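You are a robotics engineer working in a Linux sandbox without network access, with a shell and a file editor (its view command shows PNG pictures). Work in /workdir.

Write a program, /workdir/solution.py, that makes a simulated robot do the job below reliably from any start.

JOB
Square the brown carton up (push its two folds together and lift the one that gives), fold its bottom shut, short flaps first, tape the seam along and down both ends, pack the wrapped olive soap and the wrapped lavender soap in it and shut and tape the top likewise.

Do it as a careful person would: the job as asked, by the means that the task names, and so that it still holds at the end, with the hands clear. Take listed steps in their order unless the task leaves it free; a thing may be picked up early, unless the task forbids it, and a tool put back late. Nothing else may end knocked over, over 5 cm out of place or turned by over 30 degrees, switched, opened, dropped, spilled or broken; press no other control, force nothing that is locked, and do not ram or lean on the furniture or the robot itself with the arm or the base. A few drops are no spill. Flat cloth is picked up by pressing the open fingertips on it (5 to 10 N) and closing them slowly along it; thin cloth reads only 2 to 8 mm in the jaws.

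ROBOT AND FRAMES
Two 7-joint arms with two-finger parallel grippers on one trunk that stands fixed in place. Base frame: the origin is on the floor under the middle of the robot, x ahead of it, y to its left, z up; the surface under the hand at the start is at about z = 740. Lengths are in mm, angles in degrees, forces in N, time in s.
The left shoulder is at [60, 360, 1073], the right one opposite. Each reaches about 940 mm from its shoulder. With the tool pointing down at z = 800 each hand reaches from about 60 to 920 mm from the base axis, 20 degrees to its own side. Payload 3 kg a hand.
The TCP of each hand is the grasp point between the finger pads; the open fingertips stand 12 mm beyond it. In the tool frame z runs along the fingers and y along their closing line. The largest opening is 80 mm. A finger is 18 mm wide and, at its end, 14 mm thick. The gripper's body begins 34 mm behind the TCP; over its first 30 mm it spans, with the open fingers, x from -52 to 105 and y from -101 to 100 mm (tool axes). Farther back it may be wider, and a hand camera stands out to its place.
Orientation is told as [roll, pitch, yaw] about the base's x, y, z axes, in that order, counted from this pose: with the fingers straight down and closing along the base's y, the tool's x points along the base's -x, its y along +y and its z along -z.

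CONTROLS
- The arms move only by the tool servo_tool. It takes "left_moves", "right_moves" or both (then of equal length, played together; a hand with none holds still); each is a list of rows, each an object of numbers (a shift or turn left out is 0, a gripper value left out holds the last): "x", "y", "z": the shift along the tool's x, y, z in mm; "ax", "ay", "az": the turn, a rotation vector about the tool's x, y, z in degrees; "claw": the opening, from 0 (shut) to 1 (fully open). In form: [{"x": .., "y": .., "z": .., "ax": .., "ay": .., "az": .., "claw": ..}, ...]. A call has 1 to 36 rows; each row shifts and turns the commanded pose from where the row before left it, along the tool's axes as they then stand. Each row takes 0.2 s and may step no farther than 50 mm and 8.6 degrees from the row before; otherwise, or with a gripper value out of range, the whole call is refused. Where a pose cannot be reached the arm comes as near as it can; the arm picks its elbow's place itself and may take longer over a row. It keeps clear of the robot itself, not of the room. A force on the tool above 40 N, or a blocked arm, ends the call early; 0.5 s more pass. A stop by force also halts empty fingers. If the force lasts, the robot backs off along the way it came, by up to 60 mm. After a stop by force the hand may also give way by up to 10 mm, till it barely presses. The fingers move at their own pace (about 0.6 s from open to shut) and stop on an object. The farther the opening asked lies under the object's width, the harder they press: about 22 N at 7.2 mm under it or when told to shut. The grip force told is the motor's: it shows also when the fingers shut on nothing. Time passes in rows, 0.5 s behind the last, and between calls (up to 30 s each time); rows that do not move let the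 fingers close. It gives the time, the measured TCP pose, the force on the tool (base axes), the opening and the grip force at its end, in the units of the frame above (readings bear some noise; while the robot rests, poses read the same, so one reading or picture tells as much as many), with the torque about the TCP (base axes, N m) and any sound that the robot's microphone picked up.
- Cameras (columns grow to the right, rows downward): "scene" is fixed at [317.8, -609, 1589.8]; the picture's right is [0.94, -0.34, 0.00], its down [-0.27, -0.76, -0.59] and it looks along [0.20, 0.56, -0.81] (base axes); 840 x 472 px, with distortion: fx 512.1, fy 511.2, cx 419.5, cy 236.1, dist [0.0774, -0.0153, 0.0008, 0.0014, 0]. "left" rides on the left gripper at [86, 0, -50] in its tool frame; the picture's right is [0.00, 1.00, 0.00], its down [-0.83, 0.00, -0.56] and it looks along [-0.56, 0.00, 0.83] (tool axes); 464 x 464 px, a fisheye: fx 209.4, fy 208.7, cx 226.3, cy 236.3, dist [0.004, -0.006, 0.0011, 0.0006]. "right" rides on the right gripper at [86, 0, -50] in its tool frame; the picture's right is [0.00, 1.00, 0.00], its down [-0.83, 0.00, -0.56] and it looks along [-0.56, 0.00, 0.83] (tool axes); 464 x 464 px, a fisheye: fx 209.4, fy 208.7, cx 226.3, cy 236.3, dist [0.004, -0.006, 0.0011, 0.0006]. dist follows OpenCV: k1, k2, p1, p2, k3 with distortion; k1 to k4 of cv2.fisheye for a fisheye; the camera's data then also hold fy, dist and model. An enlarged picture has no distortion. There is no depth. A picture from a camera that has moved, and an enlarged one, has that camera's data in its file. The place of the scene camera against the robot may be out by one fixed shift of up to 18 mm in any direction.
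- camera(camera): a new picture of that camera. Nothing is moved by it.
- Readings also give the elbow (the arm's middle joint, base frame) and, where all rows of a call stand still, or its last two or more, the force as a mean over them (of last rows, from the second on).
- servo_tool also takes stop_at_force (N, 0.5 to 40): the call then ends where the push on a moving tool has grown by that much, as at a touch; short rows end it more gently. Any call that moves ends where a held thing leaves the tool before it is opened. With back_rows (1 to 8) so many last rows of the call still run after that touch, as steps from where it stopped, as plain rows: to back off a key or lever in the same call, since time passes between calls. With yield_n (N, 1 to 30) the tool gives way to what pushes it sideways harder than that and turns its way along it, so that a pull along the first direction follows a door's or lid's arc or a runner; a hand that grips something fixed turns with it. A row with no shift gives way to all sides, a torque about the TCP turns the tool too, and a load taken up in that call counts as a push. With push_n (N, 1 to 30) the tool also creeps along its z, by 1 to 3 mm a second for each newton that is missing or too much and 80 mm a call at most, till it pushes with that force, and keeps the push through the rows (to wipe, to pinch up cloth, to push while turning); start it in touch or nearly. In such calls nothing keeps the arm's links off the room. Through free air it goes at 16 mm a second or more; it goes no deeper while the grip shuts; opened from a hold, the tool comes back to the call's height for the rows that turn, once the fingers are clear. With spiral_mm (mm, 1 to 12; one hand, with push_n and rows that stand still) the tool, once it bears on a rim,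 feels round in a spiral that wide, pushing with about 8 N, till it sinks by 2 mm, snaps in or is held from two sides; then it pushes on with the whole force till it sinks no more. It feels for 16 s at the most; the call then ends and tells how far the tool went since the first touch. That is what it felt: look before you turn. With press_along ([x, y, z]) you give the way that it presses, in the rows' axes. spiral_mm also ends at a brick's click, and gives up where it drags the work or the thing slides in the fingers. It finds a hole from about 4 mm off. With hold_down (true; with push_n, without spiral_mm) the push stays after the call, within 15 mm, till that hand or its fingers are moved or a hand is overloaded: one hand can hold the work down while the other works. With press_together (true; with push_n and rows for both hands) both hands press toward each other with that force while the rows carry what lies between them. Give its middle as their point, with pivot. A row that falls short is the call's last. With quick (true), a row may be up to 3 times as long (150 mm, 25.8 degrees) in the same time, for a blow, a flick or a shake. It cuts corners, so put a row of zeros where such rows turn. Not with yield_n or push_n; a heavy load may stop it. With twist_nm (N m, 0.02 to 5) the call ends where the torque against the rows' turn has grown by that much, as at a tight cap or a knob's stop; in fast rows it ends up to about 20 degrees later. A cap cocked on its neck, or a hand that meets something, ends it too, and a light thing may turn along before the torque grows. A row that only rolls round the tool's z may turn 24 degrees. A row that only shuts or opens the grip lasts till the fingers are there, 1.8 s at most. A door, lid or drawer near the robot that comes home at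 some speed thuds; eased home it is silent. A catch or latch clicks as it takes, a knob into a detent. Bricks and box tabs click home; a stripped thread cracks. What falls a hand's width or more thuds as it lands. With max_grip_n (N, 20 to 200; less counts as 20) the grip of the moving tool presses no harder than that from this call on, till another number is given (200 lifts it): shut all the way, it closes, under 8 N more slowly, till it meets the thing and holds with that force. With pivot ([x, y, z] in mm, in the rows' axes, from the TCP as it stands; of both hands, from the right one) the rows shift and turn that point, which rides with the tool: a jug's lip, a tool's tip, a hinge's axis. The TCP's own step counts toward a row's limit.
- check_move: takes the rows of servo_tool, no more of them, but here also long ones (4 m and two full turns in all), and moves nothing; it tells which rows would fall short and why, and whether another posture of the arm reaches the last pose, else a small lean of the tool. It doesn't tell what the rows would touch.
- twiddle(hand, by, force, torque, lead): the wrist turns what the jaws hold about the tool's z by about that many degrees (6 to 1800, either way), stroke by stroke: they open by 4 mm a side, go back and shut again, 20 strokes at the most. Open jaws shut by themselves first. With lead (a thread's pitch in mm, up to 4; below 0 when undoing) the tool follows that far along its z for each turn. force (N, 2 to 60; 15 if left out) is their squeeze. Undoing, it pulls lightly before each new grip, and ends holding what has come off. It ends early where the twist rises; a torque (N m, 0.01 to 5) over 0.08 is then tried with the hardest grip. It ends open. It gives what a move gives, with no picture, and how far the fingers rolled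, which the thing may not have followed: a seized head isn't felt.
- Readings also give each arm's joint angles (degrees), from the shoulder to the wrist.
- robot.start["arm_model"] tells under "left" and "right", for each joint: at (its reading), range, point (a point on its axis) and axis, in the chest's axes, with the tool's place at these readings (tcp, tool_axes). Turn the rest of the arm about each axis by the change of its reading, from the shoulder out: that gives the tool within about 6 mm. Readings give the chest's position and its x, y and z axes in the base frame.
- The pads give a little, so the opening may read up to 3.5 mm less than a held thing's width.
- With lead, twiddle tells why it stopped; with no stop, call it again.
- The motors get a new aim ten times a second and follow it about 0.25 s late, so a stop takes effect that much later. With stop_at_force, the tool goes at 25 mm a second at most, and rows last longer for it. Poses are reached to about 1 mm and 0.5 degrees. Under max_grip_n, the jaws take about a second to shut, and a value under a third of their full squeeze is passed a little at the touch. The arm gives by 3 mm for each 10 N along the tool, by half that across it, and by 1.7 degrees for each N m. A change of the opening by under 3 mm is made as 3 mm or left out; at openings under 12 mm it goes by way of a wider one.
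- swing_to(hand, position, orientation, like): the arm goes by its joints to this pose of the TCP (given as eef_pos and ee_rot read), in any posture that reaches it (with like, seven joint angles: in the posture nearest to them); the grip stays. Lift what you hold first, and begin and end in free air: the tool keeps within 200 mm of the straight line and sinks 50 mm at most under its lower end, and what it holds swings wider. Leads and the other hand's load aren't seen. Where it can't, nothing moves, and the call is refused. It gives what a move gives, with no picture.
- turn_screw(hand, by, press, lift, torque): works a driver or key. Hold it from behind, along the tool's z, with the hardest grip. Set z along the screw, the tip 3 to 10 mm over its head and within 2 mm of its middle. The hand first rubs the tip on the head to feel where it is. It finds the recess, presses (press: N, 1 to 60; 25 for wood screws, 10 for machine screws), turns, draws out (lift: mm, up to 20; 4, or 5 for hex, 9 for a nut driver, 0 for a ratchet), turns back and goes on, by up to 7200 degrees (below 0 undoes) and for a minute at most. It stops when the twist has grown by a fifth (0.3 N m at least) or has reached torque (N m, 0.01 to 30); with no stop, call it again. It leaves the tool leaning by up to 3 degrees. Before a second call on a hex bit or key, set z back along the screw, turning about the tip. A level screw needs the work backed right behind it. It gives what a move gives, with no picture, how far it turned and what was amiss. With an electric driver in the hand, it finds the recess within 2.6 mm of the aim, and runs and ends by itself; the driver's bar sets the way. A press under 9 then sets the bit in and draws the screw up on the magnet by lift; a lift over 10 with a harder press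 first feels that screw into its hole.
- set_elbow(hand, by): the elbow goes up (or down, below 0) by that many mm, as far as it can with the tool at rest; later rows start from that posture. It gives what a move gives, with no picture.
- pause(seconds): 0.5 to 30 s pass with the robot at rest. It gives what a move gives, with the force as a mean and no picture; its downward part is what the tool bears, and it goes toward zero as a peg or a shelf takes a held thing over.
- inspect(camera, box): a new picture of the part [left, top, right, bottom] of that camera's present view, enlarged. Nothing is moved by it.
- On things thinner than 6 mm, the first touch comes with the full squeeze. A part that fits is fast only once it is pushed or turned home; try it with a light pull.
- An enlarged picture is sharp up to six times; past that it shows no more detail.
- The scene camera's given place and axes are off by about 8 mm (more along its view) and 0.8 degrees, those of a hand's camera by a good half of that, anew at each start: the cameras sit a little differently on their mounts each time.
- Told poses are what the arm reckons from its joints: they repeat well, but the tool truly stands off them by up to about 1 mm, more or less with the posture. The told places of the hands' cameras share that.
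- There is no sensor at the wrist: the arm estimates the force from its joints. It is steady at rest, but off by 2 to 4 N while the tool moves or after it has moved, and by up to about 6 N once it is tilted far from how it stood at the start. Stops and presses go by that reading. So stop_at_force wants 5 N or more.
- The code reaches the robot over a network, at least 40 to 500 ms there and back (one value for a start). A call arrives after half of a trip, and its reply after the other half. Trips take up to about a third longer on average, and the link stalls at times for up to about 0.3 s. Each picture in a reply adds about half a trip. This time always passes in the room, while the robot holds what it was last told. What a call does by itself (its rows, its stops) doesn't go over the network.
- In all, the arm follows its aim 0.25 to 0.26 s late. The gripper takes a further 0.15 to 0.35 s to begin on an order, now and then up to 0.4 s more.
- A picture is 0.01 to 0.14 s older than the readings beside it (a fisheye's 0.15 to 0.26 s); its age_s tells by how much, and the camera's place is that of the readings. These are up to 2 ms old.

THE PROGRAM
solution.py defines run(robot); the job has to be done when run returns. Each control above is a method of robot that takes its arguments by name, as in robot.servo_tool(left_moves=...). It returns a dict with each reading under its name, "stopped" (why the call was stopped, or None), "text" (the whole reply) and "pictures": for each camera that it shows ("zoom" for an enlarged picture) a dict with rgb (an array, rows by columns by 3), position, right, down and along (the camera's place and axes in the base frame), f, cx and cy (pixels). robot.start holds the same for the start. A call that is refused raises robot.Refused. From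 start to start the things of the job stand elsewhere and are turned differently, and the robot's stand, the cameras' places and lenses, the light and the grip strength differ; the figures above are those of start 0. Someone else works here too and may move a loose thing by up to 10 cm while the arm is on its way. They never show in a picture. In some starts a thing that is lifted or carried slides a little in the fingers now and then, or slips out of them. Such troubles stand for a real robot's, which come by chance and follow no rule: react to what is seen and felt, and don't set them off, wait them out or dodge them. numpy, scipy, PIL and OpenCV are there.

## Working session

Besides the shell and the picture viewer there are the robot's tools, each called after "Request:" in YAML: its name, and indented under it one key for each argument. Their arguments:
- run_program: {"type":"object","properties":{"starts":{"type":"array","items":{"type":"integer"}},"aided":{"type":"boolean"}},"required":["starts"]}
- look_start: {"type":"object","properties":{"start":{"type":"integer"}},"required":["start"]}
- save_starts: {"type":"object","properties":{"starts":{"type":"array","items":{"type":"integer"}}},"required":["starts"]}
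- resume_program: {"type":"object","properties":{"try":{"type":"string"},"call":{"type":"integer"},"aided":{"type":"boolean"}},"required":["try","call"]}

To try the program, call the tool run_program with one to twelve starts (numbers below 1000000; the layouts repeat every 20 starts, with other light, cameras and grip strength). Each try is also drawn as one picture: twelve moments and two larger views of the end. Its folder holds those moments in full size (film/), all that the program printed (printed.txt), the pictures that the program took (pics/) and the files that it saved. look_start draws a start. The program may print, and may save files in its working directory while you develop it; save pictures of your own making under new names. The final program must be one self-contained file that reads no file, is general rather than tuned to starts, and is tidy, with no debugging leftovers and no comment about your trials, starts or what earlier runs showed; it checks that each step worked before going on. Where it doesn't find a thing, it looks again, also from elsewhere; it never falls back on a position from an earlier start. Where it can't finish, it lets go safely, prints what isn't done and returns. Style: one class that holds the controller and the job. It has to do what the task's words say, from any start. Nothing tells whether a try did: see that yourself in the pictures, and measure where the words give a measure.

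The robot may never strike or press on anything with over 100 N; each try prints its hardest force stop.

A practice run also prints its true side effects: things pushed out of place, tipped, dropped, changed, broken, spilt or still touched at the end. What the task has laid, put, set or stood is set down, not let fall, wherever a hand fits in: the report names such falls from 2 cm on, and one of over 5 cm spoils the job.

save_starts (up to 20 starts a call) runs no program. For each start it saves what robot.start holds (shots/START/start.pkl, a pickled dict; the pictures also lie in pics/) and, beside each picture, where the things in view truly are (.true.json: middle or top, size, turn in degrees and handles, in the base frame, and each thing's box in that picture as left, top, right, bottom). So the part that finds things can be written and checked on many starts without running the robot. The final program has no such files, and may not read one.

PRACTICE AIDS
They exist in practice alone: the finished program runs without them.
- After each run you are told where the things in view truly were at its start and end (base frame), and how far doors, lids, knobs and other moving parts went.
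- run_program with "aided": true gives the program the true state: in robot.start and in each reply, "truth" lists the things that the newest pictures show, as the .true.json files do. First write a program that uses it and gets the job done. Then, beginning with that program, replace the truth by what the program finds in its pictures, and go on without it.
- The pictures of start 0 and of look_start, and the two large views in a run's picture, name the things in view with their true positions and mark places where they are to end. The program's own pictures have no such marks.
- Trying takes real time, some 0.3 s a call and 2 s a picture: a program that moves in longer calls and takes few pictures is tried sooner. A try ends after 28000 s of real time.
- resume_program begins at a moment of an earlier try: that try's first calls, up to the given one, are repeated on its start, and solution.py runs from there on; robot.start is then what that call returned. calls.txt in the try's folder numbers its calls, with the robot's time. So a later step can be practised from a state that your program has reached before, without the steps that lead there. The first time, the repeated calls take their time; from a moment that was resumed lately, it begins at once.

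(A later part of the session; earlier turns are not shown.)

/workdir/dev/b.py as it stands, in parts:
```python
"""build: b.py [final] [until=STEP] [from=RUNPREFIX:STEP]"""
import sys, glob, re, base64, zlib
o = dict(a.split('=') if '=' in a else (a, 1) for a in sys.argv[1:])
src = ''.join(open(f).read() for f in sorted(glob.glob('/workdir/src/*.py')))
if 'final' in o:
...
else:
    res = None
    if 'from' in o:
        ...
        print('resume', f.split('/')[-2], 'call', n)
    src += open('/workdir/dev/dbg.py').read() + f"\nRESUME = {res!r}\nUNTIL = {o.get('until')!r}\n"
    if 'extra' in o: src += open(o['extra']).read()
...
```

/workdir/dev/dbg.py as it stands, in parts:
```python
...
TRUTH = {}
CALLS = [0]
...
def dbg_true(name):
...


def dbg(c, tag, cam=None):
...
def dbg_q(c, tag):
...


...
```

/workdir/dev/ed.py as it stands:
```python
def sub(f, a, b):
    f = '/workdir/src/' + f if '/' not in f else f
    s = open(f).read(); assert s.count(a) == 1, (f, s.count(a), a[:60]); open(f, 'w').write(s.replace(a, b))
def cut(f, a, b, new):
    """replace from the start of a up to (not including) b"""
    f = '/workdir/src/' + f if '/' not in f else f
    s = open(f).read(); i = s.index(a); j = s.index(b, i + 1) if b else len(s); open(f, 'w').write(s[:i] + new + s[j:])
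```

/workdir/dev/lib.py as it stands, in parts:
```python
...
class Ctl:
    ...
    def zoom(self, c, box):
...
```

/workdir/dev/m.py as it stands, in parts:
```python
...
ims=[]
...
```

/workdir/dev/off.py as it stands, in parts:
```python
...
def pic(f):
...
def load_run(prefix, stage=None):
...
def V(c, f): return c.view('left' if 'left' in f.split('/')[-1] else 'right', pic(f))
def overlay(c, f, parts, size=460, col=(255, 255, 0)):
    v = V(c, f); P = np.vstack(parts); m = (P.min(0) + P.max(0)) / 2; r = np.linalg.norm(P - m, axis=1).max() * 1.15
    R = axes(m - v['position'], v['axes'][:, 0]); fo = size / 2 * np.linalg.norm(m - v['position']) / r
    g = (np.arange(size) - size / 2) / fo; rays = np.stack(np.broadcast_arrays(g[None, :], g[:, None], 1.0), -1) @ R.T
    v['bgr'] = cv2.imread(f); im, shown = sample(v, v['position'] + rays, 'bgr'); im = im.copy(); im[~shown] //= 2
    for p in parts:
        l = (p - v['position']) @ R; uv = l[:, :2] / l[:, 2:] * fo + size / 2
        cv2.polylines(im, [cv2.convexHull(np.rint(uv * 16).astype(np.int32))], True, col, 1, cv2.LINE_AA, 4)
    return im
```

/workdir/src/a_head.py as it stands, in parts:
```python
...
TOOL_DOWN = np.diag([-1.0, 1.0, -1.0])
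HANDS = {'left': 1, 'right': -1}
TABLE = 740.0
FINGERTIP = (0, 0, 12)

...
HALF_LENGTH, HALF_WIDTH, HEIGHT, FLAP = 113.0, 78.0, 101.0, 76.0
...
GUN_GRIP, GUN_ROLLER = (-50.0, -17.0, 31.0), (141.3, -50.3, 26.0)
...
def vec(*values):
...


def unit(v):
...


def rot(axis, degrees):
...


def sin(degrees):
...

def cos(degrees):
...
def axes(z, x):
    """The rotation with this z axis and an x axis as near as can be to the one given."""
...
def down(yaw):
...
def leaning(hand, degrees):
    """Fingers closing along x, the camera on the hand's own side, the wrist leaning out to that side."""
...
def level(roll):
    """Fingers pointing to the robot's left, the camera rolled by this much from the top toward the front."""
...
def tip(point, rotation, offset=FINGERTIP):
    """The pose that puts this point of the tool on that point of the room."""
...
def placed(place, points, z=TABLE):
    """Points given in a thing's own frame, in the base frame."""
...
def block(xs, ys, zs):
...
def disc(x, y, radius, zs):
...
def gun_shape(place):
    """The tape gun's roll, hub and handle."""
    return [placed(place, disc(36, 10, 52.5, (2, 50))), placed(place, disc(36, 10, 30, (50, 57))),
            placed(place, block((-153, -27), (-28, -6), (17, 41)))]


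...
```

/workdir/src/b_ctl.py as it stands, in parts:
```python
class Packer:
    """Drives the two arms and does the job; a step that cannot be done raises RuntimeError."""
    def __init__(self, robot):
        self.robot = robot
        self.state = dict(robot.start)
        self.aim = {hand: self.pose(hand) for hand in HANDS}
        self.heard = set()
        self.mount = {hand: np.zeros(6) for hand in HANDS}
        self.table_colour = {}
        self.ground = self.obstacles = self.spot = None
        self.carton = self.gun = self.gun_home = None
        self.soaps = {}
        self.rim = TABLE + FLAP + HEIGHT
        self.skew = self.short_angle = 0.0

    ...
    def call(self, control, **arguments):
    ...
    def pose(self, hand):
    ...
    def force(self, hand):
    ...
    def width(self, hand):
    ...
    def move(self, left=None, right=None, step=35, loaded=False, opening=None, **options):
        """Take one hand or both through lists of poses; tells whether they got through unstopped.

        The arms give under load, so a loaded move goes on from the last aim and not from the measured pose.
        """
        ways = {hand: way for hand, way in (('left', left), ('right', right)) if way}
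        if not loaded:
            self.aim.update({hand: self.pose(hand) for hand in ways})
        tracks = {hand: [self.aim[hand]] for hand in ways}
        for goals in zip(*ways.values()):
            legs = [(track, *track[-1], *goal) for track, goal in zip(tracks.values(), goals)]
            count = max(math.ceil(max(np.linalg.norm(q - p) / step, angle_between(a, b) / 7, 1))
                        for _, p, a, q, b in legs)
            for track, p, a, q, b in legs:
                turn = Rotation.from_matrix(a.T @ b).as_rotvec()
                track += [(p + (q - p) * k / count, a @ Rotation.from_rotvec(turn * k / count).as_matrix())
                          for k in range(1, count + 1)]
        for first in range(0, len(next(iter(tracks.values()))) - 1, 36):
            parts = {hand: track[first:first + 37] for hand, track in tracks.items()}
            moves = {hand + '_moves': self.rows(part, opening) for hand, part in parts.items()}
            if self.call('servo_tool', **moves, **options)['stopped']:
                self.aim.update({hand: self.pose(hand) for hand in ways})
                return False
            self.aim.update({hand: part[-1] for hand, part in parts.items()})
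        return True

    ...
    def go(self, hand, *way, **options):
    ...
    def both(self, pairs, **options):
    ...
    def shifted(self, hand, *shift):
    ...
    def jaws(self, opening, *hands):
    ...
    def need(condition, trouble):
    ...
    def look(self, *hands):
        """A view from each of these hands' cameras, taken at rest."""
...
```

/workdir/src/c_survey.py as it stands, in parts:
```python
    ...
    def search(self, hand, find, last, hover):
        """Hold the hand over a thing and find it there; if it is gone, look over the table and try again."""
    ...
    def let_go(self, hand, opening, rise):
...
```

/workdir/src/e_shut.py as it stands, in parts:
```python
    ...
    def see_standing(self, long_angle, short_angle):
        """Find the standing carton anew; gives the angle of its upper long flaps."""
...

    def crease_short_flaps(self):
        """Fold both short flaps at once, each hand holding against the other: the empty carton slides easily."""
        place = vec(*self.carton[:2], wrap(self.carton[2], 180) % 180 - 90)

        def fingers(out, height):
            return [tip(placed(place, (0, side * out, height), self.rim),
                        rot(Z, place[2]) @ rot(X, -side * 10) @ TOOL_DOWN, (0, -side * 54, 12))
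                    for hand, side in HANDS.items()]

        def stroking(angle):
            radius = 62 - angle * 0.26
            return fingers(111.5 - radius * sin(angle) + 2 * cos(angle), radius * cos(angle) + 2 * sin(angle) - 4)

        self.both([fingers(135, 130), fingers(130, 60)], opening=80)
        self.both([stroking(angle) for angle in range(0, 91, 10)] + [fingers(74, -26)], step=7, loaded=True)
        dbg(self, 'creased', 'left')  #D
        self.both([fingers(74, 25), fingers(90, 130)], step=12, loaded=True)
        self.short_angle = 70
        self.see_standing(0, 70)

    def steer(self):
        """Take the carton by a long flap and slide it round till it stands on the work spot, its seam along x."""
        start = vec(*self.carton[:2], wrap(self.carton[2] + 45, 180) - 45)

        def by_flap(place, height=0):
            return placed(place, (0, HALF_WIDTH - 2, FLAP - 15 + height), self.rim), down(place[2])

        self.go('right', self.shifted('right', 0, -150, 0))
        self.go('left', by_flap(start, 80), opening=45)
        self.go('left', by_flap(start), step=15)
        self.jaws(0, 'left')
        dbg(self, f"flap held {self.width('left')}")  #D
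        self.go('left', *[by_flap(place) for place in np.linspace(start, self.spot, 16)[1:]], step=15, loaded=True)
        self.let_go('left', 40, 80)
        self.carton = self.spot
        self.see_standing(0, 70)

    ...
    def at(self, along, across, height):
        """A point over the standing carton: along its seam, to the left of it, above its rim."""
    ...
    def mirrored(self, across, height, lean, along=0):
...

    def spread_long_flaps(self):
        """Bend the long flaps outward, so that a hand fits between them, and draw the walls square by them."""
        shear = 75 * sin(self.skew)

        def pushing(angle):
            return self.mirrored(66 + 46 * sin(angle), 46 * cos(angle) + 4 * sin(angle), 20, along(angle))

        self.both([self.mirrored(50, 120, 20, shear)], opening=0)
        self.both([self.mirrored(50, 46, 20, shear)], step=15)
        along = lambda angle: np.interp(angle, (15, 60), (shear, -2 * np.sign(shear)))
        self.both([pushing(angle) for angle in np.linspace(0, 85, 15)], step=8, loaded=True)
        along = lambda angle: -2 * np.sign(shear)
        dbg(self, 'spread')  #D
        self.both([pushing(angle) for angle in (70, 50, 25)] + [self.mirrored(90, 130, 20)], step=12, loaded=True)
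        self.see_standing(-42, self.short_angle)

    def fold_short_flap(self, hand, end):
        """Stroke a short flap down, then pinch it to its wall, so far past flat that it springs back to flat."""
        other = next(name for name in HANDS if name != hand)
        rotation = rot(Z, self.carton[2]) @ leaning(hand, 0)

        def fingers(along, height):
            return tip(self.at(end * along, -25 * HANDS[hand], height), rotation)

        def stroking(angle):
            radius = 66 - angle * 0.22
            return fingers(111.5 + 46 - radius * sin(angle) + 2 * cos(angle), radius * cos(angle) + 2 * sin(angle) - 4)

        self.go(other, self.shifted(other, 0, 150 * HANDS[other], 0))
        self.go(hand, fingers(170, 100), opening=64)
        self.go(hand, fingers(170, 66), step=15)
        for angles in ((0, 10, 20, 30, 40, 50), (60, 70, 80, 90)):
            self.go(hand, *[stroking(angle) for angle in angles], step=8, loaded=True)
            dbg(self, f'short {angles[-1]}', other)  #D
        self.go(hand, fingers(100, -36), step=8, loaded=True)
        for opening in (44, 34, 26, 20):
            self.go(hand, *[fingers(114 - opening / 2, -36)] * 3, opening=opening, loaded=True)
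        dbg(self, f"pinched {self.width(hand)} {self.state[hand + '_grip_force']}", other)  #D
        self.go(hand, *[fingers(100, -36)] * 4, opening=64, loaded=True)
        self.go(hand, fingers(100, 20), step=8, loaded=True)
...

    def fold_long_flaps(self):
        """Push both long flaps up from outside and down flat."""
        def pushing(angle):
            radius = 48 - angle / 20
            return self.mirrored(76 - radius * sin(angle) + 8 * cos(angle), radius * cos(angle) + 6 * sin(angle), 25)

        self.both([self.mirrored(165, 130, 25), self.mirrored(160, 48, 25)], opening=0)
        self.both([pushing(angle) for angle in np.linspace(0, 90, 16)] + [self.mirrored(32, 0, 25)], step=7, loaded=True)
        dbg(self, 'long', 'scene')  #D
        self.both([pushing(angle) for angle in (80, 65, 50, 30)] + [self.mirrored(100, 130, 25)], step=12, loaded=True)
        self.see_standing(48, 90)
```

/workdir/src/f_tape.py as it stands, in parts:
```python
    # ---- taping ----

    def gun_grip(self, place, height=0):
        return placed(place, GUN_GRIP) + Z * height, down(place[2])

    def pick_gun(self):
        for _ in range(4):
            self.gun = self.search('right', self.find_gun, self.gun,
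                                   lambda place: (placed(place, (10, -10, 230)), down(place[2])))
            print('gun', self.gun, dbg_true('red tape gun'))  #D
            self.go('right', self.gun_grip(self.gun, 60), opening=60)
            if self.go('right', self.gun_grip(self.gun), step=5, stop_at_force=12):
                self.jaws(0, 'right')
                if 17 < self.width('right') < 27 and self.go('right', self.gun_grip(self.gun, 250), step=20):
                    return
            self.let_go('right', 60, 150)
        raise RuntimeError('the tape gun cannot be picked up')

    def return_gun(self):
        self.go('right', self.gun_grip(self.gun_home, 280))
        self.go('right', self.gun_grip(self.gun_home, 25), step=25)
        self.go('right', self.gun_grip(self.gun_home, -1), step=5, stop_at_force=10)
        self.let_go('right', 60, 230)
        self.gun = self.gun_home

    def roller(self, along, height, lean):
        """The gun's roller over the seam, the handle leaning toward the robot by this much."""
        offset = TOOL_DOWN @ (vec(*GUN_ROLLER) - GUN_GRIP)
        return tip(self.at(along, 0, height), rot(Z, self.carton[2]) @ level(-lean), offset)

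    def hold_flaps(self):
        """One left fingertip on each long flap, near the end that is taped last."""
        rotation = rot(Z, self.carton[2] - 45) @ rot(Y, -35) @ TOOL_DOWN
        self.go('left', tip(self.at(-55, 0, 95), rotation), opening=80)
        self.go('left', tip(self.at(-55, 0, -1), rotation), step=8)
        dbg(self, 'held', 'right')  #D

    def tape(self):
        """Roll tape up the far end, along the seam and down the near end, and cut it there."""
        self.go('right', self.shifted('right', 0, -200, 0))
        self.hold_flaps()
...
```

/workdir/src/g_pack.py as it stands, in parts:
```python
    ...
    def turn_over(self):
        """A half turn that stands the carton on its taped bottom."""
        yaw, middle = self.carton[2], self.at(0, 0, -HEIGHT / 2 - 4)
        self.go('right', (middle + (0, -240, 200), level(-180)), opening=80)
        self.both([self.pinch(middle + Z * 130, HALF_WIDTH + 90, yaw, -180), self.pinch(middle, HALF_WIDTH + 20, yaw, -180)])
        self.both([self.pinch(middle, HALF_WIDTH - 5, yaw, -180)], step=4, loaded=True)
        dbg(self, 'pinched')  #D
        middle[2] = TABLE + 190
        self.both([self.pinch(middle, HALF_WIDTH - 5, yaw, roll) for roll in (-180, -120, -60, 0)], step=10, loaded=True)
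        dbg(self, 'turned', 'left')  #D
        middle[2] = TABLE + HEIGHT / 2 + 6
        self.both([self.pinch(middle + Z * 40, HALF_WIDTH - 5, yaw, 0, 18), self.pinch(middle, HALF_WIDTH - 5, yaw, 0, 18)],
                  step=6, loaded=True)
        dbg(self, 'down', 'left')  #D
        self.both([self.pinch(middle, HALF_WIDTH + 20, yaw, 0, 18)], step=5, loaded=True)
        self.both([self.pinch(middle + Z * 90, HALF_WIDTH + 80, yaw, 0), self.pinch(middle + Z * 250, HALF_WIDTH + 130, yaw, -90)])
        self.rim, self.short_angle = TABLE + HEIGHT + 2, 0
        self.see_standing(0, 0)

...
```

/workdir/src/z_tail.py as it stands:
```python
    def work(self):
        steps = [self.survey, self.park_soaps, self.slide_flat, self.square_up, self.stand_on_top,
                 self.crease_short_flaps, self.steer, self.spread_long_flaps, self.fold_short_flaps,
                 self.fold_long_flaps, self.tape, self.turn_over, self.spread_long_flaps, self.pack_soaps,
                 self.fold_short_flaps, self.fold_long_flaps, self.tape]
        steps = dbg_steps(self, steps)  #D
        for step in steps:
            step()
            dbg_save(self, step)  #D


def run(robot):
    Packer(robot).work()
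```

View /workdir/tmp/a.jpg

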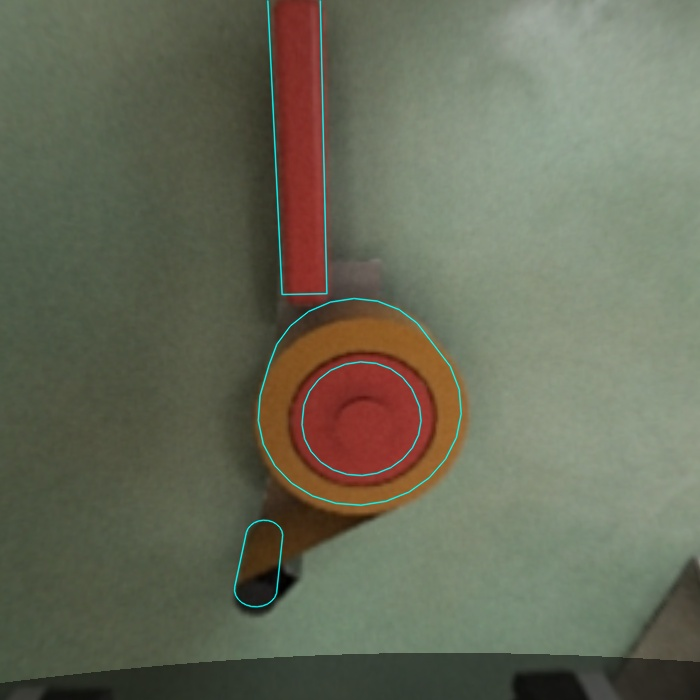

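```bash
cd /workdir
python3 - <<'E'
exec(open('/workdir/dev/ed.py').read())
sub('b_ctl.py', """            if self.call('servo_tool', **moves, **options)['stopped']:
""", """            reply = self.call('servo_tool', **moves, **options)
            if reply['stopped'] or 'out of reach' in reply['text']:
""")
cut('e_shut.py', "    def crease_short_flaps(self):", "    def steer(self):", "")
sub('e_shut.py', """        self.carton = self.spot
        self.see_standing(0, 70)""", """        self.carton = self.spot
        self.see_standing(0, 0)""")
cut('e_shut.py', "    def spread_long_flaps(self):", "    def fold_long_flaps(self):", '''    def spread_long_flaps(self):
        """Bend the long flaps outward, so that a hand fits between them, and draw the walls square by them."""
        shear = 75 * sin(self.skew)

        def pushing(angle, along):
            return self.mirrored(66 + 46 * sin(angle), 46 * cos(angle) + 4 * sin(angle), 20, along)

        square = -2 * np.sign(shear)
        self.both([self.mirrored(50, 120, 20, shear)], opening=0)
        self.both([self.mirrored(50, 46, 20, shear)], step=15)
        self.both([pushing(angle, np.interp(angle, (15, 60), (shear, square))) for angle in np.linspace(0, 85, 15)],
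                  step=8, loaded=True)
        dbg(self, 'spread')  #D
        self.both([pushing(angle, square) for angle in (70, 50, 25)] + [self.mirrored(90, 130, 20)], step=12, loaded=True)
        self.see_standing(-42, 0)

    def fold_short_flaps(self):
        """Stroke both short flaps in at once, so far past flat that they spring back to flat.

        Each hand works with its inner finger and holds against the other: the carton slides easily.
        """
        def fingers(out, height):
            return [tip(self.at(side * out, 0, height), rot(Z, self.carton[2]) @ rot(Y, side * 10) @ leaning(hand, 0),
                        (0, -54, 12)) for hand, side in HANDS.items()]

        def stroking(angle):
            radius = 62 - angle * 0.26
            return fingers(111.5 - radius * sin(angle) + 2 * cos(angle), radius * cos(angle) + 2 * sin(angle) - 4)

        self.both([fingers(135, 130), fingers(130, 60)], opening=80)
        dbg_q(self, 'q')  #D
        self.both([stroking(angle) for angle in range(0, 91, 10)] + [fingers(72, -36)], step=7, loaded=True)
        dbg(self, 'stroked', 'left')  #D
        self.both([fingers(85, -36)], step=4, loaded=True)
        dbg(self, 'creased', 'left')  #D
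        self.both([fingers(72, -36), fingers(72, 25), fingers(90, 130)], step=12, loaded=True)
        self.see_standing(-42, 90)

''')
sub('b_ctl.py', "self.skew = self.short_angle = 0.0", "self.skew = 0.0")
sub('g_pack.py', "self.rim, self.short_angle = TABLE + HEIGHT + 2, 0", "self.rim = TABLE + HEIGHT + 2")
sub('z_tail.py', "self.crease_short_flaps, ", "")
E
python3 - <<'E'
exec(open('/workdir/dev/off.py').read())
for h,s in HANDS.items():
    R=rot(Y, s*10) @ leaning(h,0); print(h,R[:,2],R@vec(0,-54,12))
E
python3 dev/b.py from=029:5 until=9
```

```text
left [-0.2  0.  -1. ] [-55.3  -0.   -2.4]
right [ 0.2  0.  -1. ] [55.3 -0.  -2.4]
resume 029_start14 call 85
```

Request:
resume_program:
  try: "029_start14"
  call: 85
  aided: true

```text
start 14: the program ran to its end; ended at 210 s after 37 calls; force stops 0; side effects: none; picture: runs/031_start14/film.png
truly, at the start (base frame, mm): brown carton middle [490.0, -112.0, 742.0], turned -99.0 degrees; wrapped olive soap middle [356.0, 185.0, 760.0], turned 167.0 degrees; brown carton inside top [446.0, -105.0, 818.0], turned -99.0 degrees; wrapped lavender soap middle [477.0, 143.0, 760.0], turned -80.0 degrees; leaflet middle [746.0, -70.0, 873.0], turned -100.0 degrees; brown carton back top flap middle [554.0, -274.0, 751.0], turned to 0.0 degrees (shut 90.0, open 0.0); brown carton right top flap middle [544.0, -308.0, 744.0], turned to -0.0 degrees (shut 90.0, open 0.0); brown carton front top flap middle [578.0, -126.0, 742.0], turned to 0.0 degrees (shut 90.0, open 0.0); brown carton left top flap middle [579.0, -91.0, 748.0], turned to 0.0 degrees (shut 90.0, open 0.0); brown carton back wall middle [466.0, -260.0, 751.0], turned to 178.0 degrees (shut 90.0, open 0.0); brown carton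 right wall middle [460.0, -295.0, 744.0], turned to 2.0 degrees (shut 90.0, open 0.0); brown carton left wall middle [495.0, -78.0, 748.0], turned to 2.0 degrees (shut 90.0, open 0.0); brown carton left bottom flap middle [412.0, -64.0, 748.0], turned to 0.0 degrees (shut 90.0, open 0.0); brown carton back bottom flap middle [378.0, -246.0, 751.0], turned to 0.0 degrees (shut 90.0, open 0.0); brown carton right bottom flap middle [377.0, -281.0, 744.0], turned to -0.0 degrees (shut 90.0, open 0.0); brown carton front bottom flap middle [402.0, -98.0, 742.0], turned to 0.0 degrees (shut 90.0, open 0.0)
truly, at the end (base frame, mm): brown carton middle [454.0, 99.0, 866.0], turned 4.0 degrees; wrapped olive soap middle [667.0, 329.0, 760.0], turned -180.0 degrees; wrapped lavender soap middle [805.0, 255.0, 760.0], turned -91.0 degrees; brown carton front bottom flap middle [453.0, 126.0, 944.0], turned to 44.8 degrees (shut 90.0, open 0.0); brown carton back bottom flap middle [449.0, 226.0, 944.0], turned to 44.9 degrees (shut 90.0, open 0.0); brown carton left bottom flap middle [377.0, 170.0, 915.0], turned to 87.6 degrees (shut 90.0, open 0.0); brown carton right bottom flap middle [524.0, 181.0, 915.0], turned to 87.6 degrees (shut 90.0, open 0.0); brown carton back wall middle [447.0, 253.0, 866.0], turned to 91.3 degrees (shut 90.0, open 0.0); brown carton front top flap middle [454.0, 100.0, 778.0], turned to 1.3 degrees (shut 90.0, open 0.0); brown carton back top flap middle [447.0, 252.0, 778.0], turned to 1.2 degrees (shut 90.0, open 0.0); leaflet middle [746.0, -70.0, 873.0], turned -100.0 degrees
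truly, parts that move: brown carton back top flap turns from 90 (shut) to 0 (open) degrees: 0 at the start, -0.2 to 1.3 on the way, 1.2 at the end; brown carton right top flap turns from 90 (shut) to 0 (open) degrees: -0 at the start, -0 to -0 on the way, 0 at the end; brown carton front top flap turns from 90 (shut) to 0 (open) degrees: 0 at the start, 0 to 1.3 on the way, 1.3 at the end; brown carton left top flap turns from 90 (shut) to 0 (open) degrees: 0 at the start, 0 to 0 on the way, 0 at the end; brown carton back wall turns from 90 (shut) to 0 (open) degrees: 178 at the start, 90.2 to 178 on the way, 91.3 at the end; brown carton right wall turns from 90 (shut) to 0 (open) degrees: 2 at the start, 2 to 89.8 on the way, 89 at the end; brown carton left wall turns from 90 (shut) to 0 (open) degrees: 2 at the start, 2 to 89.8 on the way, 88.7 at the end; brown carton left bottom flap turns from 90 (shut) to 0 (open) degrees: 0 at the start, 0 to 155.8 on the way, 87.6 at the end
[89|153s] flap held 3.2 FL [ 1. -4.  0.] FR [ 0.  1. -0.]
[96] standing [452.1 180.8   0.1   0.8  15.1] 0.92 err [ 0.1 -0.2  0.1] W75 b:0,-0,0,0 t:0,0,1,-0
== 6 steer call 96
[99|172s] spread FL [ 2. -1.  8.] FR [-3.  0.  6.]
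[104] standing [454.  181.8   2.9 -40.    0.6] 0.88 err [ 0.5 -0.2 -0.1] W90 b:0,-0,-39,-41 t:0,0,1,0
== 7 spread_long_flaps call 104
q l [639. 192. 979.] q[-39  38  65 102 -32  73 -50] r [269. 173. 980.] q[ 41  10  30 122 -20  47  -9]
[106|186s] stroked C [457.0, 106.0, 866.0] y3.0 t90 W90 b:141,144,-39,-41 t:0,0,1,0 FL [-2. -0.  3.] FR [ 2. -2.  3.]
[108|188s] creased C [456.0, 105.0, 867.0] y3.0 t90 W89 b:156,162,-39,-40 t:0,0,1,0 FL [-6.  0. -1.] FR [ 5. -1. -0.]
[114] standing [455.2 182.1   3.9 -40.1   1.3] 0.87 err [ 1.7  0.1 -0.1] W89 b:82,85,-39,-40 t:0,0,1,0
== 8 fold_short_flaps call 114
[116|204s] long C [455.0, 100.0, 866.0] y4.0 t90 Wnan b:90,90,90,90 t:0,nan,1,1 FL [-0.  1. 13.] FR [ 1. -2.  8.]
[122] standing [451.2 176.6   4.7  44.4   3.1] 0.89 err [0.7 0.6 0.7] Wnan b:88,88,45,45 t:0,nan,1,1
== 9 fold_long_flaps call 122
```

```bash
cd /workdir; python3 - <<'E'
exec(open('/workdir/dev/ed.py').read())
sub('e_shut.py', "fingers(85, -36)", "fingers(90, -36)")
sub('a_head.py', '''    """The tape gun's roll, hub and handle."""
    return [placed(place, disc(36, 10, 52.5, (2, 50))), placed(place, disc(36, 10, 30, (50, 57))),
            placed(place, block((-153, -27), (-28, -6), (17, 41)))]''', '''    """The tape gun's roll, hub and handle, and the tape on its way to the roller."""
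    tape = [(u, v, z) for u, v in ((82, 35), (131, -56)) for z in (2, 50)]
    return [placed(place, part) for part in (disc(36, 10, 52.5, (2, 50)), disc(36, 10, 30, (50, 57)),
                                             block((-153, -27), (-28, -6), (17, 41)), tape)]''')
sub('b_ctl.py', "self.skew = 0.0", "self.skew = self.gun_slip = 0.0")
open('/workdir/src/f_tape.py','w').write('''    # ---- taping ----

    def gun_grip(self, place, height=0):
        return placed(place, GUN_GRIP) + Z * height, down(place[2])

    def pick_gun(self):
        def hover(place):
            return tip(placed(place, (20, 0, 290)), rot(Z, place[2]) @ rot(Y, 25) @ TOOL_DOWN, CAMERA)

        for _ in range(4):
            self.gun = self.search('right', self.find_gun, self.gun, hover)
            print('gun', self.gun, dbg_true('red tape gun'))  #D
            self.go('right', self.gun_grip(self.gun, 70), opening=60)
            if self.go('right', self.gun_grip(self.gun), step=5, stop_at_force=12):
                self.jaws(0, 'right')
                if 17 < self.width('right') < 27 and self.go('right', self.gun_grip(self.gun, 250), step=20):
                    self.gun_slip = 0.0
                    return
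            self.let_go('right', 60, 150)
        raise RuntimeError('the tape gun cannot be picked up')

    def return_gun(self):
        self.go('right', self.gun_grip(self.gun_home, 280))
        self.go('right', self.gun_grip(self.gun_home, 25), step=25)
        self.go('right', self.gun_grip(self.gun_home, -1), step=5, stop_at_force=10)
        self.let_go('right', 60, 230)
        self.gun = self.gun_home

    def roller(self, along, height, lean):
        """The gun's roller over the seam, the handle leaning toward the robot by this much."""
        offset = TOOL_DOWN @ (vec(*GUN_ROLLER) - GUN_GRIP + X * self.gun_slip)
        return tip(self.at(along, 0, height), rot(Z, self.carton[2]) @ level(-lean), offset)

    def holding(self, along, across, height):
        """The left fingertips astride the seam."""
        return tip(self.at(along, across, height), rot(Z, self.carton[2]) @ rot(Y, -10) @ TOOL_DOWN)

    def tape(self):
        """Roll tape up the far end, along the seam and down the near end, and cut it there."""
        self.go('right', self.shifted('right', 0, -200, 0))
        self.go('left', self.holding(-85, 0, 100), opening=58)
        self.go('left', self.holding(-85, 0, 0), step=8)
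        dbg(self, 'held', 'right')  #D
        self.pick_gun()
        start = self.roller(160, 70, 0)
        self.go('right', (start[0] - Y * 170, start[1]), start)
        dbg_q(self, 'q')  #D
        self.go('right', self.roller(145, -75, 0), step=20)
        dbg_gun(self, 'free')  #D
        self.heard.clear()
        self.go('right', self.roller(130, -75, 0), self.roller(118, -75, 0), step=4, loaded=True)
        dbg_gun(self, 'far wall')  #D
        corner = [self.roller(110 + 8 * cos(angle), 4 + 13 * sin(angle), 0) for angle in (0, 30, 60, 90)]
        self.go('right', *corner, self.roller(102, 17, 0), step=5, loaded=True)
        dbg_gun(self, 'corner')  #D
        self.need(not self.go('right', self.roller(102, 2, 0), step=1, loaded=True, stop_at_force=7),
                  'the roller does not meet the carton')
        self.gun_slip += self.pose('right')[0][2] - self.roller(102, 13.5, 0)[0][2]
        dbg_gun(self, f'touch {self.gun_slip:.1f}')  #D
        self.go('right', self.roller(102, 11, 0), self.roller(10, 11, 0), step=8, loaded=True)
        dbg_gun(self, 'mid')  #D
        self.go('left', self.holding(-85, 0, 30), self.holding(-85, 190, 70), step=20)
        self.go('left', self.holding(70, 190, 70))
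        self.go('right', self.roller(-30, 11, 10), self.roller(-100, 11, 10), step=10, loaded=True)
        dbg_gun(self, 'end')  #D
        self.go('right', *[self.roller(-100, 11.5, lean) for lean in range(15, 61, 5)], step=20, loaded=True)
        self.go('left', self.holding(70, 0, 40))
        self.go('left', self.holding(70, 0, 0), step=6)
        dbg_gun(self, 'leant')  #D
        dbg_q(self, 'q')  #D
        corner = ((-116, 11.5), (-124, 9), (-129, 2), (-127, -4), (-119, -5), (-119, -82))
        self.go('right', *[self.roller(along, height, 60) for along, height in corner], step=5, loaded=True)
        dbg_gun(self, 'near wall')  #D
        self.go('right', self.roller(-119, -82, 50), self.roller(-119, -82, 41), step=8, loaded=True)
        dbg_gun(self, 'cut')  #D
        dbg_q(self, 'q')  #D
        self.go('right', self.roller(-150, -78, 45), step=8, loaded=True)
        self.go('left', self.holding(70, 0, 30), self.holding(70, 220, 130), step=25)
        away = self.roller(-140, 80, 45)
        self.go('right', away, (away[0] + (60, -200, 0), away[1]))
        self.return_gun()
        self.see_standing(90, 90)

''')
sub('a_head.py', "FINGERTIP = (0, 0, 12)", "FINGERTIP, CAMERA = (0, 0, 12), (86, 0, -50)")
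open('/workdir/dev/dbg.py','a').write('''

def dbg_gun(c, tag):
    s = ''
    if 'truth' in c.robot.start:
        TRUTH.pop('red tape gun', None); c.call('camera', camera='right'); g = TRUTH.get('red tape gun'); p, R = c.pose('right')
        if g:
            a, b = vec(*g['centre']), vec(*g['handles'][0]); d = R.T @ (a - b); turn = math.degrees(math.atan2(d[1], -d[0])) - 10.1
            roll = a + R @ rot(Z, -turn) @ vec(-141.3, -50.3, 3); K = rot(Z, c.carton[2]); O = c.at(0, 0, 0)
            s = f"true {K.T @ (roll - O)} in-hand {R.T @ (roll - p) - TOOL_DOWN @ (vec(*GUN_ROLLER) - GUN_GRIP)} turn {turn:.1f}"
    print(f'[{CALLS[0]}] {tag}', s, 'FR', c.force('right').round(), 'FL', c.force('left').round(), 'w', c.width('right'), *c.heard)
''')
open('/workdir/tmp/x_look.py','w').write('''

_work = Packer.work
def _w(c):
    _work(c)
    for hand, e in (('left', 1), ('right', -1)):
        t = c.at(e * 100, 0, -25); z = unit(vec(-e * 0.55, -HANDS[hand] * 0.6, -0.6))
        cam = axes(z, Z * -1 + z * 0)
        R = axes(z, Z) ; R = R @ rot(Y, 34)
        o = 'left' if hand == 'right' else 'right'
        c.go(o, (vec(500, HANDS[o] * 330, 1100), down(0)))
        c.go(hand, tip(t - z * 260, R, CAMERA), opening=80); c.look(hand); c.call('inspect', camera=hand, box=[126, 136, 326, 336])
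Packer.work = _w
''')
E
python3 dev/b.py from=031:7 until=10 extra=tmp/x_look.py
```

```text
resume 031_start14 call 104
```

Request:
resume_program:
  try: "031_start14"
  call: 104
  aided: true

```text
start 14: the program ran to its end; ended at 324 s after 74 calls; force stops 0; side effects: none; picture: runs/032_start14/film.png
truly, at the start (base frame, mm): brown carton middle [490.0, -112.0, 742.0], turned -99.0 degrees; wrapped olive soap middle [356.0, 185.0, 760.0], turned 167.0 degrees; brown carton inside top [446.0, -105.0, 818.0], turned -99.0 degrees; wrapped lavender soap middle [477.0, 143.0, 760.0], turned -80.0 degrees; leaflet middle [746.0, -70.0, 873.0], turned -100.0 degrees; brown carton back top flap middle [554.0, -274.0, 751.0], turned to 0.0 degrees (shut 90.0, open 0.0); brown carton right top flap middle [544.0, -308.0, 744.0], turned to -0.0 degrees (shut 90.0, open 0.0); brown carton front top flap middle [578.0, -126.0, 742.0], turned to 0.0 degrees (shut 90.0, open 0.0); brown carton left top flap middle [579.0, -91.0, 748.0], turned to 0.0 degrees (shut 90.0, open 0.0); brown carton back wall middle [466.0, -260.0, 751.0], turned to 178.0 degrees (shut 90.0, open 0.0); brown carton right wall middle [460.0, -295.0, 744.0], turned to 2.0 degrees (shut 90.0, open 0.0); brown carton left wall middle [495.0, -78.0, 748.0], turned to 2.0 degrees (shut 90.0, open 0.0); brown carton left bottom flap middle [412.0, -64.0, 748.0], turned to 0.0 degrees (shut 90.0, open 0.0); brown carton back bottom flap middle [378.0, -246.0, 751.0], turned to 0.0 degrees (shut 90.0, open 0.0); brown carton right bottom flap middle [377.0, -281.0, 744.0], turned to -0.0 degrees (shut 90.0, open 0.0); brown carton front bottom flap middle [402.0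, -98.0, 742.0], turned to 0.0 degrees (shut 90.0, open 0.0)
truly, at the end (base frame, mm): brown carton middle [466.0, 113.0, 866.0], turned 6.0 degrees; wrapped olive soap middle [667.0, 329.0, 760.0], turned -180.0 degrees; brown carton inside top [457.0, 190.0, 911.0], turned 6.0 degrees; wrapped lavender soap middle [805.0, 255.0, 760.0], turned -91.0 degrees; brown carton back bottom flap middle [456.0, 229.0, 917.0], turned to 90.3 degrees (shut 90.0, open 0.0); brown carton left bottom flap middle [386.0, 181.0, 913.0], turned to 90.0 degrees (shut 90.0, open 0.0); brown carton right bottom flap middle [532.0, 199.0, 913.0], turned to 90.0 degrees (shut 90.0, open 0.0); brown carton left wall middle [348.0, 178.0, 866.0], turned to 88.6 degrees (shut 90.0, open 0.0); brown carton front bottom flap middle [461.0, 151.0, 917.0], turned to 90.3 degrees (shut 90.0, open 0.0); brown carton back wall middle [452.0, 267.0, 866.0], turned to 91.4 degrees (shut 90.0, open 0.0); brown carton right wall middle [570.0, 203.0, 866.0], turned to 88.6 degrees (shut 90.0, open 0.0); brown carton left top flap middle [348.0, 178.0, 782.0], turned to 0.0 degrees (shut 90.0, open 0.0); brown carton front top flap middle [465.0, 114.0, 778.0], turned to 1.0 degrees (shut 90.0, open 0.0); brown carton back top flap middle [452.0, 266.0, 778.0], turned to 0.9 degrees (shut 90.0, open 0.0); brown carton right top flap middle [570.0, 202.0, 782.0], turned to 0.0 degrees (shut 90.0, open 0.0)
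truly, parts that move: brown carton back top flap turns from 90 (shut) to 0 (open) degrees: 0 at the start, -0.2 to 1 on the way, 0.9 at the end; brown carton right top flap turns from 90 (shut) to 0 (open) degrees: -0 at the start, -0 to -0 on the way, 0 at the end; brown carton front top flap turns from 90 (shut) to 0 (open) degrees: 0 at the start, 0 to 2.2 on the way, 1 at the end; brown carton left top flap turns from 90 (shut) to 0 (open) degrees: 0 at the start, 0 to 0 on the way, 0 at the end; brown carton back wall turns from 90 (shut) to 0 (open) degrees: 178 at the start, 90.2 to 178 on the way, 91.4 at the end; brown carton right wall turns from 90 (shut) to 0 (open) degrees: 2 at the start, 2 to 89.8 on the way, 88.6 at the end; brown carton left wall turns from 90 (shut) to 0 (open) degrees: 2 at the start, 2 to 89.8 on the way, 88.6 at the end; brown carton left bottom flap turns from 90 (shut) to 0 (open) degrees: 0 at the start, 0 to 162.5 on the way, 90 at the end
 t:0,0,1,1 FL [-2.  1.  3.] FR [ 3. -0.  3.]
[108|188s] creased C [456.0, 105.0, 868.0] y3.0 t90 W89 b:162,169,-39,-40 t:0,0,1,1 FL [-6.  0. -1.] FR [ 7. -1. -1.]
[114] standing [453.8 182.    3.9 -39.9   1.2] 0.88 err [ 1.3 -0.5  0.9] W89 b:84,88,-39,-40 t:0,0,1,1
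== 8 fold_short_flaps call 114
[116|203s] long C [454.0, 114.0, 866.0] y4.0 t90 Wnan b:90,90,89,90 t:0,nan,2,0 FL [ 1.  2. 12.] FR [ 0. -2.  9.]
[122] standing [449.6 192.9   4.5  42.8   2.5] 0.87 err [0.1 0.9 0.5] Wnan b:88,88,44,45 t:0,nan,1,1
== 9 fold_long_flaps call 122
[125|218s] held C [453.0, 115.0, 866.0] y4.0 t90 Wnan b:90,90,89,89 t:0,nan,2,1 FL [ 0. -0. 11.] FR [0. 1. 0.]
gun [ 490.9 -534.9    9.8] [ 489. -536.   10.]
q l [363. 185. 932.] q[-112   30  135  166  -47   36   69] r [ 644.  203. 1182.] q[26 34 11 80 98 59 63]
[136] free true [146.3  -0.2 -71.6] in-hand [ 2.3  1.5 -0.1] turn 0.3 FR [-2.  1. -2.] FL [-0. -0. 11.] w 21.8
[138] far wall true [124.9  -1.1 -72.5] in-hand [ 2.5  0.9 -0.3] turn 0.2 FR [ 2.  2. -2.] FL [-0.  0. 10.] w 21.8
[140] corner true [105.4  -1.4  19. ] in-hand [ 1.9  4.  -1. ] turn 1.0 FR [-4.  0. -1.] FL [ 0. -1.  9.] w 21.8 rip
   STOP 141 stopped in row 10 (right hand): the force on the tool changed by as much as was asked; the commanded
[142] touch -2.4 true [101.2  -1.1  14.1] in-hand [ 2.8  0.1 -0.5] turn -0.1 FR [-3.  0.  3.] FL [ 1. -0.  2.] w 21.8 snap rip
[144] mid true [13.3  0.6 13. ] in-hand [ 2.3  3.4 -0.5] turn 0.9 FR [-0.  2. 11.] FL [ 1. -1. -0.] w 21.8 snap rip
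[148] end true [-97.2   1.5  13.7] in-hand [ 2.5  1.8 -0.5] turn 0.7 FR [-1.  2. 10.] FL [ 0. -1. -1.] w 21.8 snap rip
[152] leant true [-98.3  -0.6  13.4] in-hand [ 2.2  0.7 -0.2] turn 0.1 FR [-1.  1.  2.] FL [-0.  0. 10.] w 21.8 snap rip
q l [518. 198. 932.] q[-71  24  89 142 -48  38  59] r [ 203.  170. 1051.] q[ 34  -6  34 149 149  59 -40]
[154] near wall true [-121.9    1.   -84.9] in-hand [ 1.8  2.  -0.1] turn 0.5 FR [-6.  1.  1.] FL [ 5. -3.  8.] w 21.8 snap rip
[156] cut true [-124.4    3.1  -84. ] in-hand [1.5 1.2 0.6] turn 0.2 FR [-11.   2.   1.] FL [6. 1. 7.] w 21.8 snap rip
q l [520. 198. 932.] q[-71  24  89 142 -49  37  59] r [228. 173. 998.] q[ 31   6  33 147 144  64 -27]
   >> 159 heard: snap
[168] standing [459.1 190.    8.4  95.4   3. ] 0.76 err [4.6 1.5 2.4] W89 b:90,90,90,90 t:0,0,1,1
== 10 tape call 168
   >> 175 right hand out of reach, approached as far as the arm can: row 18 (row 18: joint 5 at its end (1 is at the shoulder); short by 20.0 mm and 6.0 degrees)
```

```bash
cd /workdir; ls runs/032*/pics/*.png | tail -8 | xargs -n1 basename | tr '\n' ' '; python3 dev/m.py tmp/a.jpg 2 520 $(ls runs/032*/pics/*.png | tail -4); grep -n "def run" -A40 runs/022*/solution.py | tail -30; cat runs/022*/printed.txt | cut -c1-200 | tail -24
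```

```text
188_right.png 190_right.png 203_left.png 204_right.png 208_left.png 209_zoom.png 214_right.png 215_zoom.png 146:def run(robot):
147-    c = Ctl(robot)
148-    O, K = A(606.5, -53, 917), rot(Z, 4)
149-    def gun(e, z, phi): return tip(O + K @ A(e, 0, z), K @ rot(Y, -phi) @ frame(Y, Z), ROLLER)
150-    def say(tag):
151-        print(tag, 'roller', K.T @ (c.pos('right') + c.ori('right') @ ROLLER - O), 'FR', c.force('right'), 'FL', c.force('left'))
152-    c.go('left', c.pos('left') - Z * 5, step=2); say('left')
153-    c.go('right', *gun(135, -50, 0)); say('near')
154-    for e in (128, 125, 122, 119):
155-        c.go('right', *gun(e, -50, 0), sync=False, step=3); say(f'e{e}')
156-    c.st('pressed')
157-    for z in (-35, -20, -5, 2):
158-        c.go('right', *gun(119, z, 0), sync=False, step=5); say(f'z{z}')
159-    c.path(right=[gun(113 + 8 * math.cos(a), 2 + 9 * math.sin(a), 0) for a in np.radians([20, 45, 70, 90])], sync=False); say('corner')
160-    for e in (90, 60, 30, 0):
161-        c.go('right', *gun(e, 11, 0), sync=False, step=8); say(f'e{e}')
162-    T = c.st('mid', 'left'); print(list(T)); c.zoom('left', [100, 100, 360, 360]); c.cam('scene'); scene_zoom(c, O, 80)
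left roller [147.1  -1.6 -50.3] FR [-2.4 -1.5 -3.6] FL [-2.5 -0.9 19.3]
near roller [134.6  -0.1 -50.4] FR [-1.3 -2.3 -3.8] FL [-1.6  0.  18.8]
e128 roller [128.1  -0.  -49.9] FR [-1.2 -2.2 -3.7] FL [-2.7  0.  19.3]
e125 roller [126.   -0.3 -50. ] FR [-0.5 -2.3 -3.6] FL [-2.4 -0.5 19.2]
e122 roller [125.6  -0.7 -50.7] FR [ 2.  -2.1 -3.9] FL [-1.4 -1.  18.6]
e119 roller [125.   -1.3 -49.9] FR [ 3.5 -1.7 -4.2] FL [-2.5 -0.4 19.1]
[463] pressed: C [604.0, 23.0, 866.0] yaw -175.0 tilt 90 in [610.0, -53.0, 911.0] walls R87 B93 L87 | bottom l90 r90 f90 b90 | top l0 r-0 f2 b0 | F [-2.5 -0.4 19.1] [ 3.5 -1.7 -4.2]
   >> heard: rip
z-35 roller [124.6  -1.9 -35.6] FR [ 3.3 -1.6 -2.9] FL [-2.5 -0.1 19.3]
z-20 roller [124.5  -1.7 -20.1] FR [ 2.  -2.  -4.7] FL [-2.4 -0.4 19.1]
   >> heard: rip
z-5 roller [124.4  -1.1  -5.5] FR [ 2.9 -1.2 -4.7] FL [-2.  -0.3 18.8]
z2 roller [122.2  -1.    3. ] FR [ 1.1 -0.9 -2.3] FL [-2.  -0.5 18.7]
corner roller [113.8   0.1  12.4] FR [ 1.1 -1.8 -1.9] FL [-1.8 -0.4 18.4]
   >> heard: rip
e90 roller [89.6 -0.4 13.7] FR [ 0.7 -0.5  4.1] FL [-1.4 -0.4 18.6]
   >> heard: rip
e60 roller [59.3 -0.6 13.9] FR [ 0.2 -2.4  4.3] FL [-1.1 -0.2 18.6]
   >> heard: rip
e30 roller [29.3 -0.4 13.8] FR [ 0.4 -1.9  4.4] FL [-1.7  0.  18.6]
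   >> heard: rip
e0 roller [ 0.1 -0.7 13.9] FR [ 0.4 -2.2  4.9] FL [-1.6 -0.7 18.5]
[477] mid: C [604.0, 23.0, 866.0] yaw -175.0 tilt 90 in [610.0, -53.0, 911.0] walls R87 B93 L87 | bottom l90 r90 f90 b90 | top l0 r-0 f2 b0 | F [-1.6 -0.7 18.5] [ 0.4 -2.2  4.9]
['brown carton', 'brown carton inside', 'wrapped lavender soap', 'brown carton right bottom flap', 'brown carton back bottom flap', 'brown carton front bottom flap', 'red tape gun', 'brown carton righ
```

View /workdir/tmp/a.jpg

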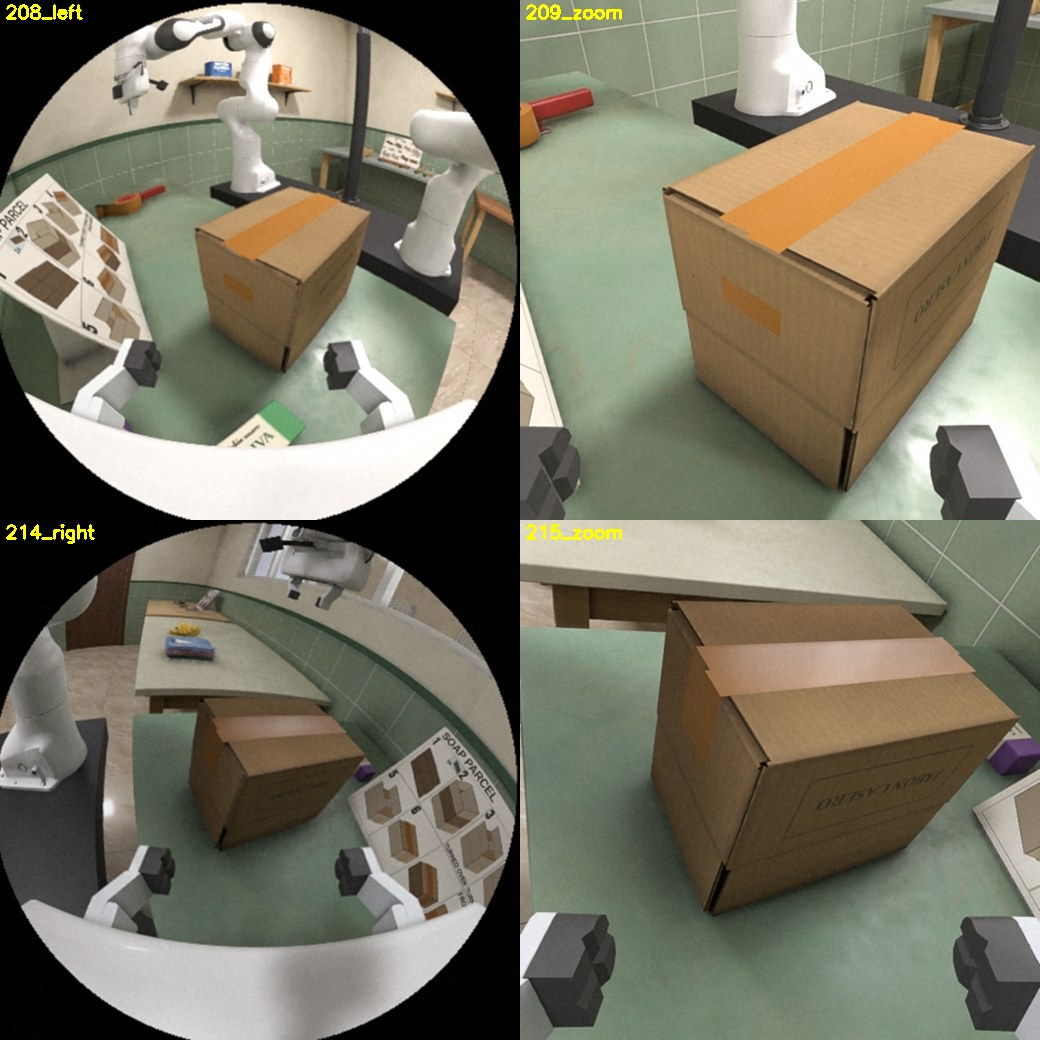

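```bash
cd /workdir; cat > tmp/t2.py <<'E'
exec(open('/workdir/dev/off.py').read())
c, fs = load_run(sys.argv[1], 10)
place = vec(*eval(sys.argv[2])); rim = float(sys.argv[3]) if len(sys.argv) > 3 else 917
d = glob.glob(f'/workdir/runs/{sys.argv[1]}*')[0]
ims = []
for f, e in zip(sorted(glob.glob(d + '/pics/*zoom.png'))[-2:], (1, -1)):
    p = pic(f); hand = 'left' if e > 0 else 'right'
    told = np.column_stack([p['right'], p['down'], p['along']])
    # mount error expressed in the parent camera
    par = sorted(glob.glob(d + f'/pics/*{hand}.png'))[-1]; v = V(c, par)
    A = v['axes'] @ v['told'][1].T @ told
    S = 3
    ys = np.arange(-90, 90, 1 / S); ss = np.arange(-110, 60, 1 / S)[::-1]
    Yg, Sg = np.meshgrid(ys, ss)
    P = np.stack([e * (113 - np.maximum(Sg, 0)), Yg, np.minimum(Sg, 0) + 1.5], -1)
    l = (placed(place, P, rim) - v['position']) @ A
    uv = (l[..., :2] / l[..., 2:] * p['f'] + (p['cx'], p['cy'])).astype(np.float32)
    im = cv2.remap(cv2.imread(f), uv[..., 0], uv[..., 1], cv2.INTER_LINEAR)
    for s in range(-100, 60, 20):
        r = int((60 - s) * S); cv2.line(im, (0, r), (25, r), (255, 255, 0)); cv2.putText(im, str(s), (28, r + 4), 0, 0.45, (255, 255, 0))
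    ims.append(im)
cv2.imwrite('tmp/a.jpg', np.hstack(ims))
E
python3 tmp/t2.py 032 "(459,190.5,6.4)"
```

```text
(no output)
```

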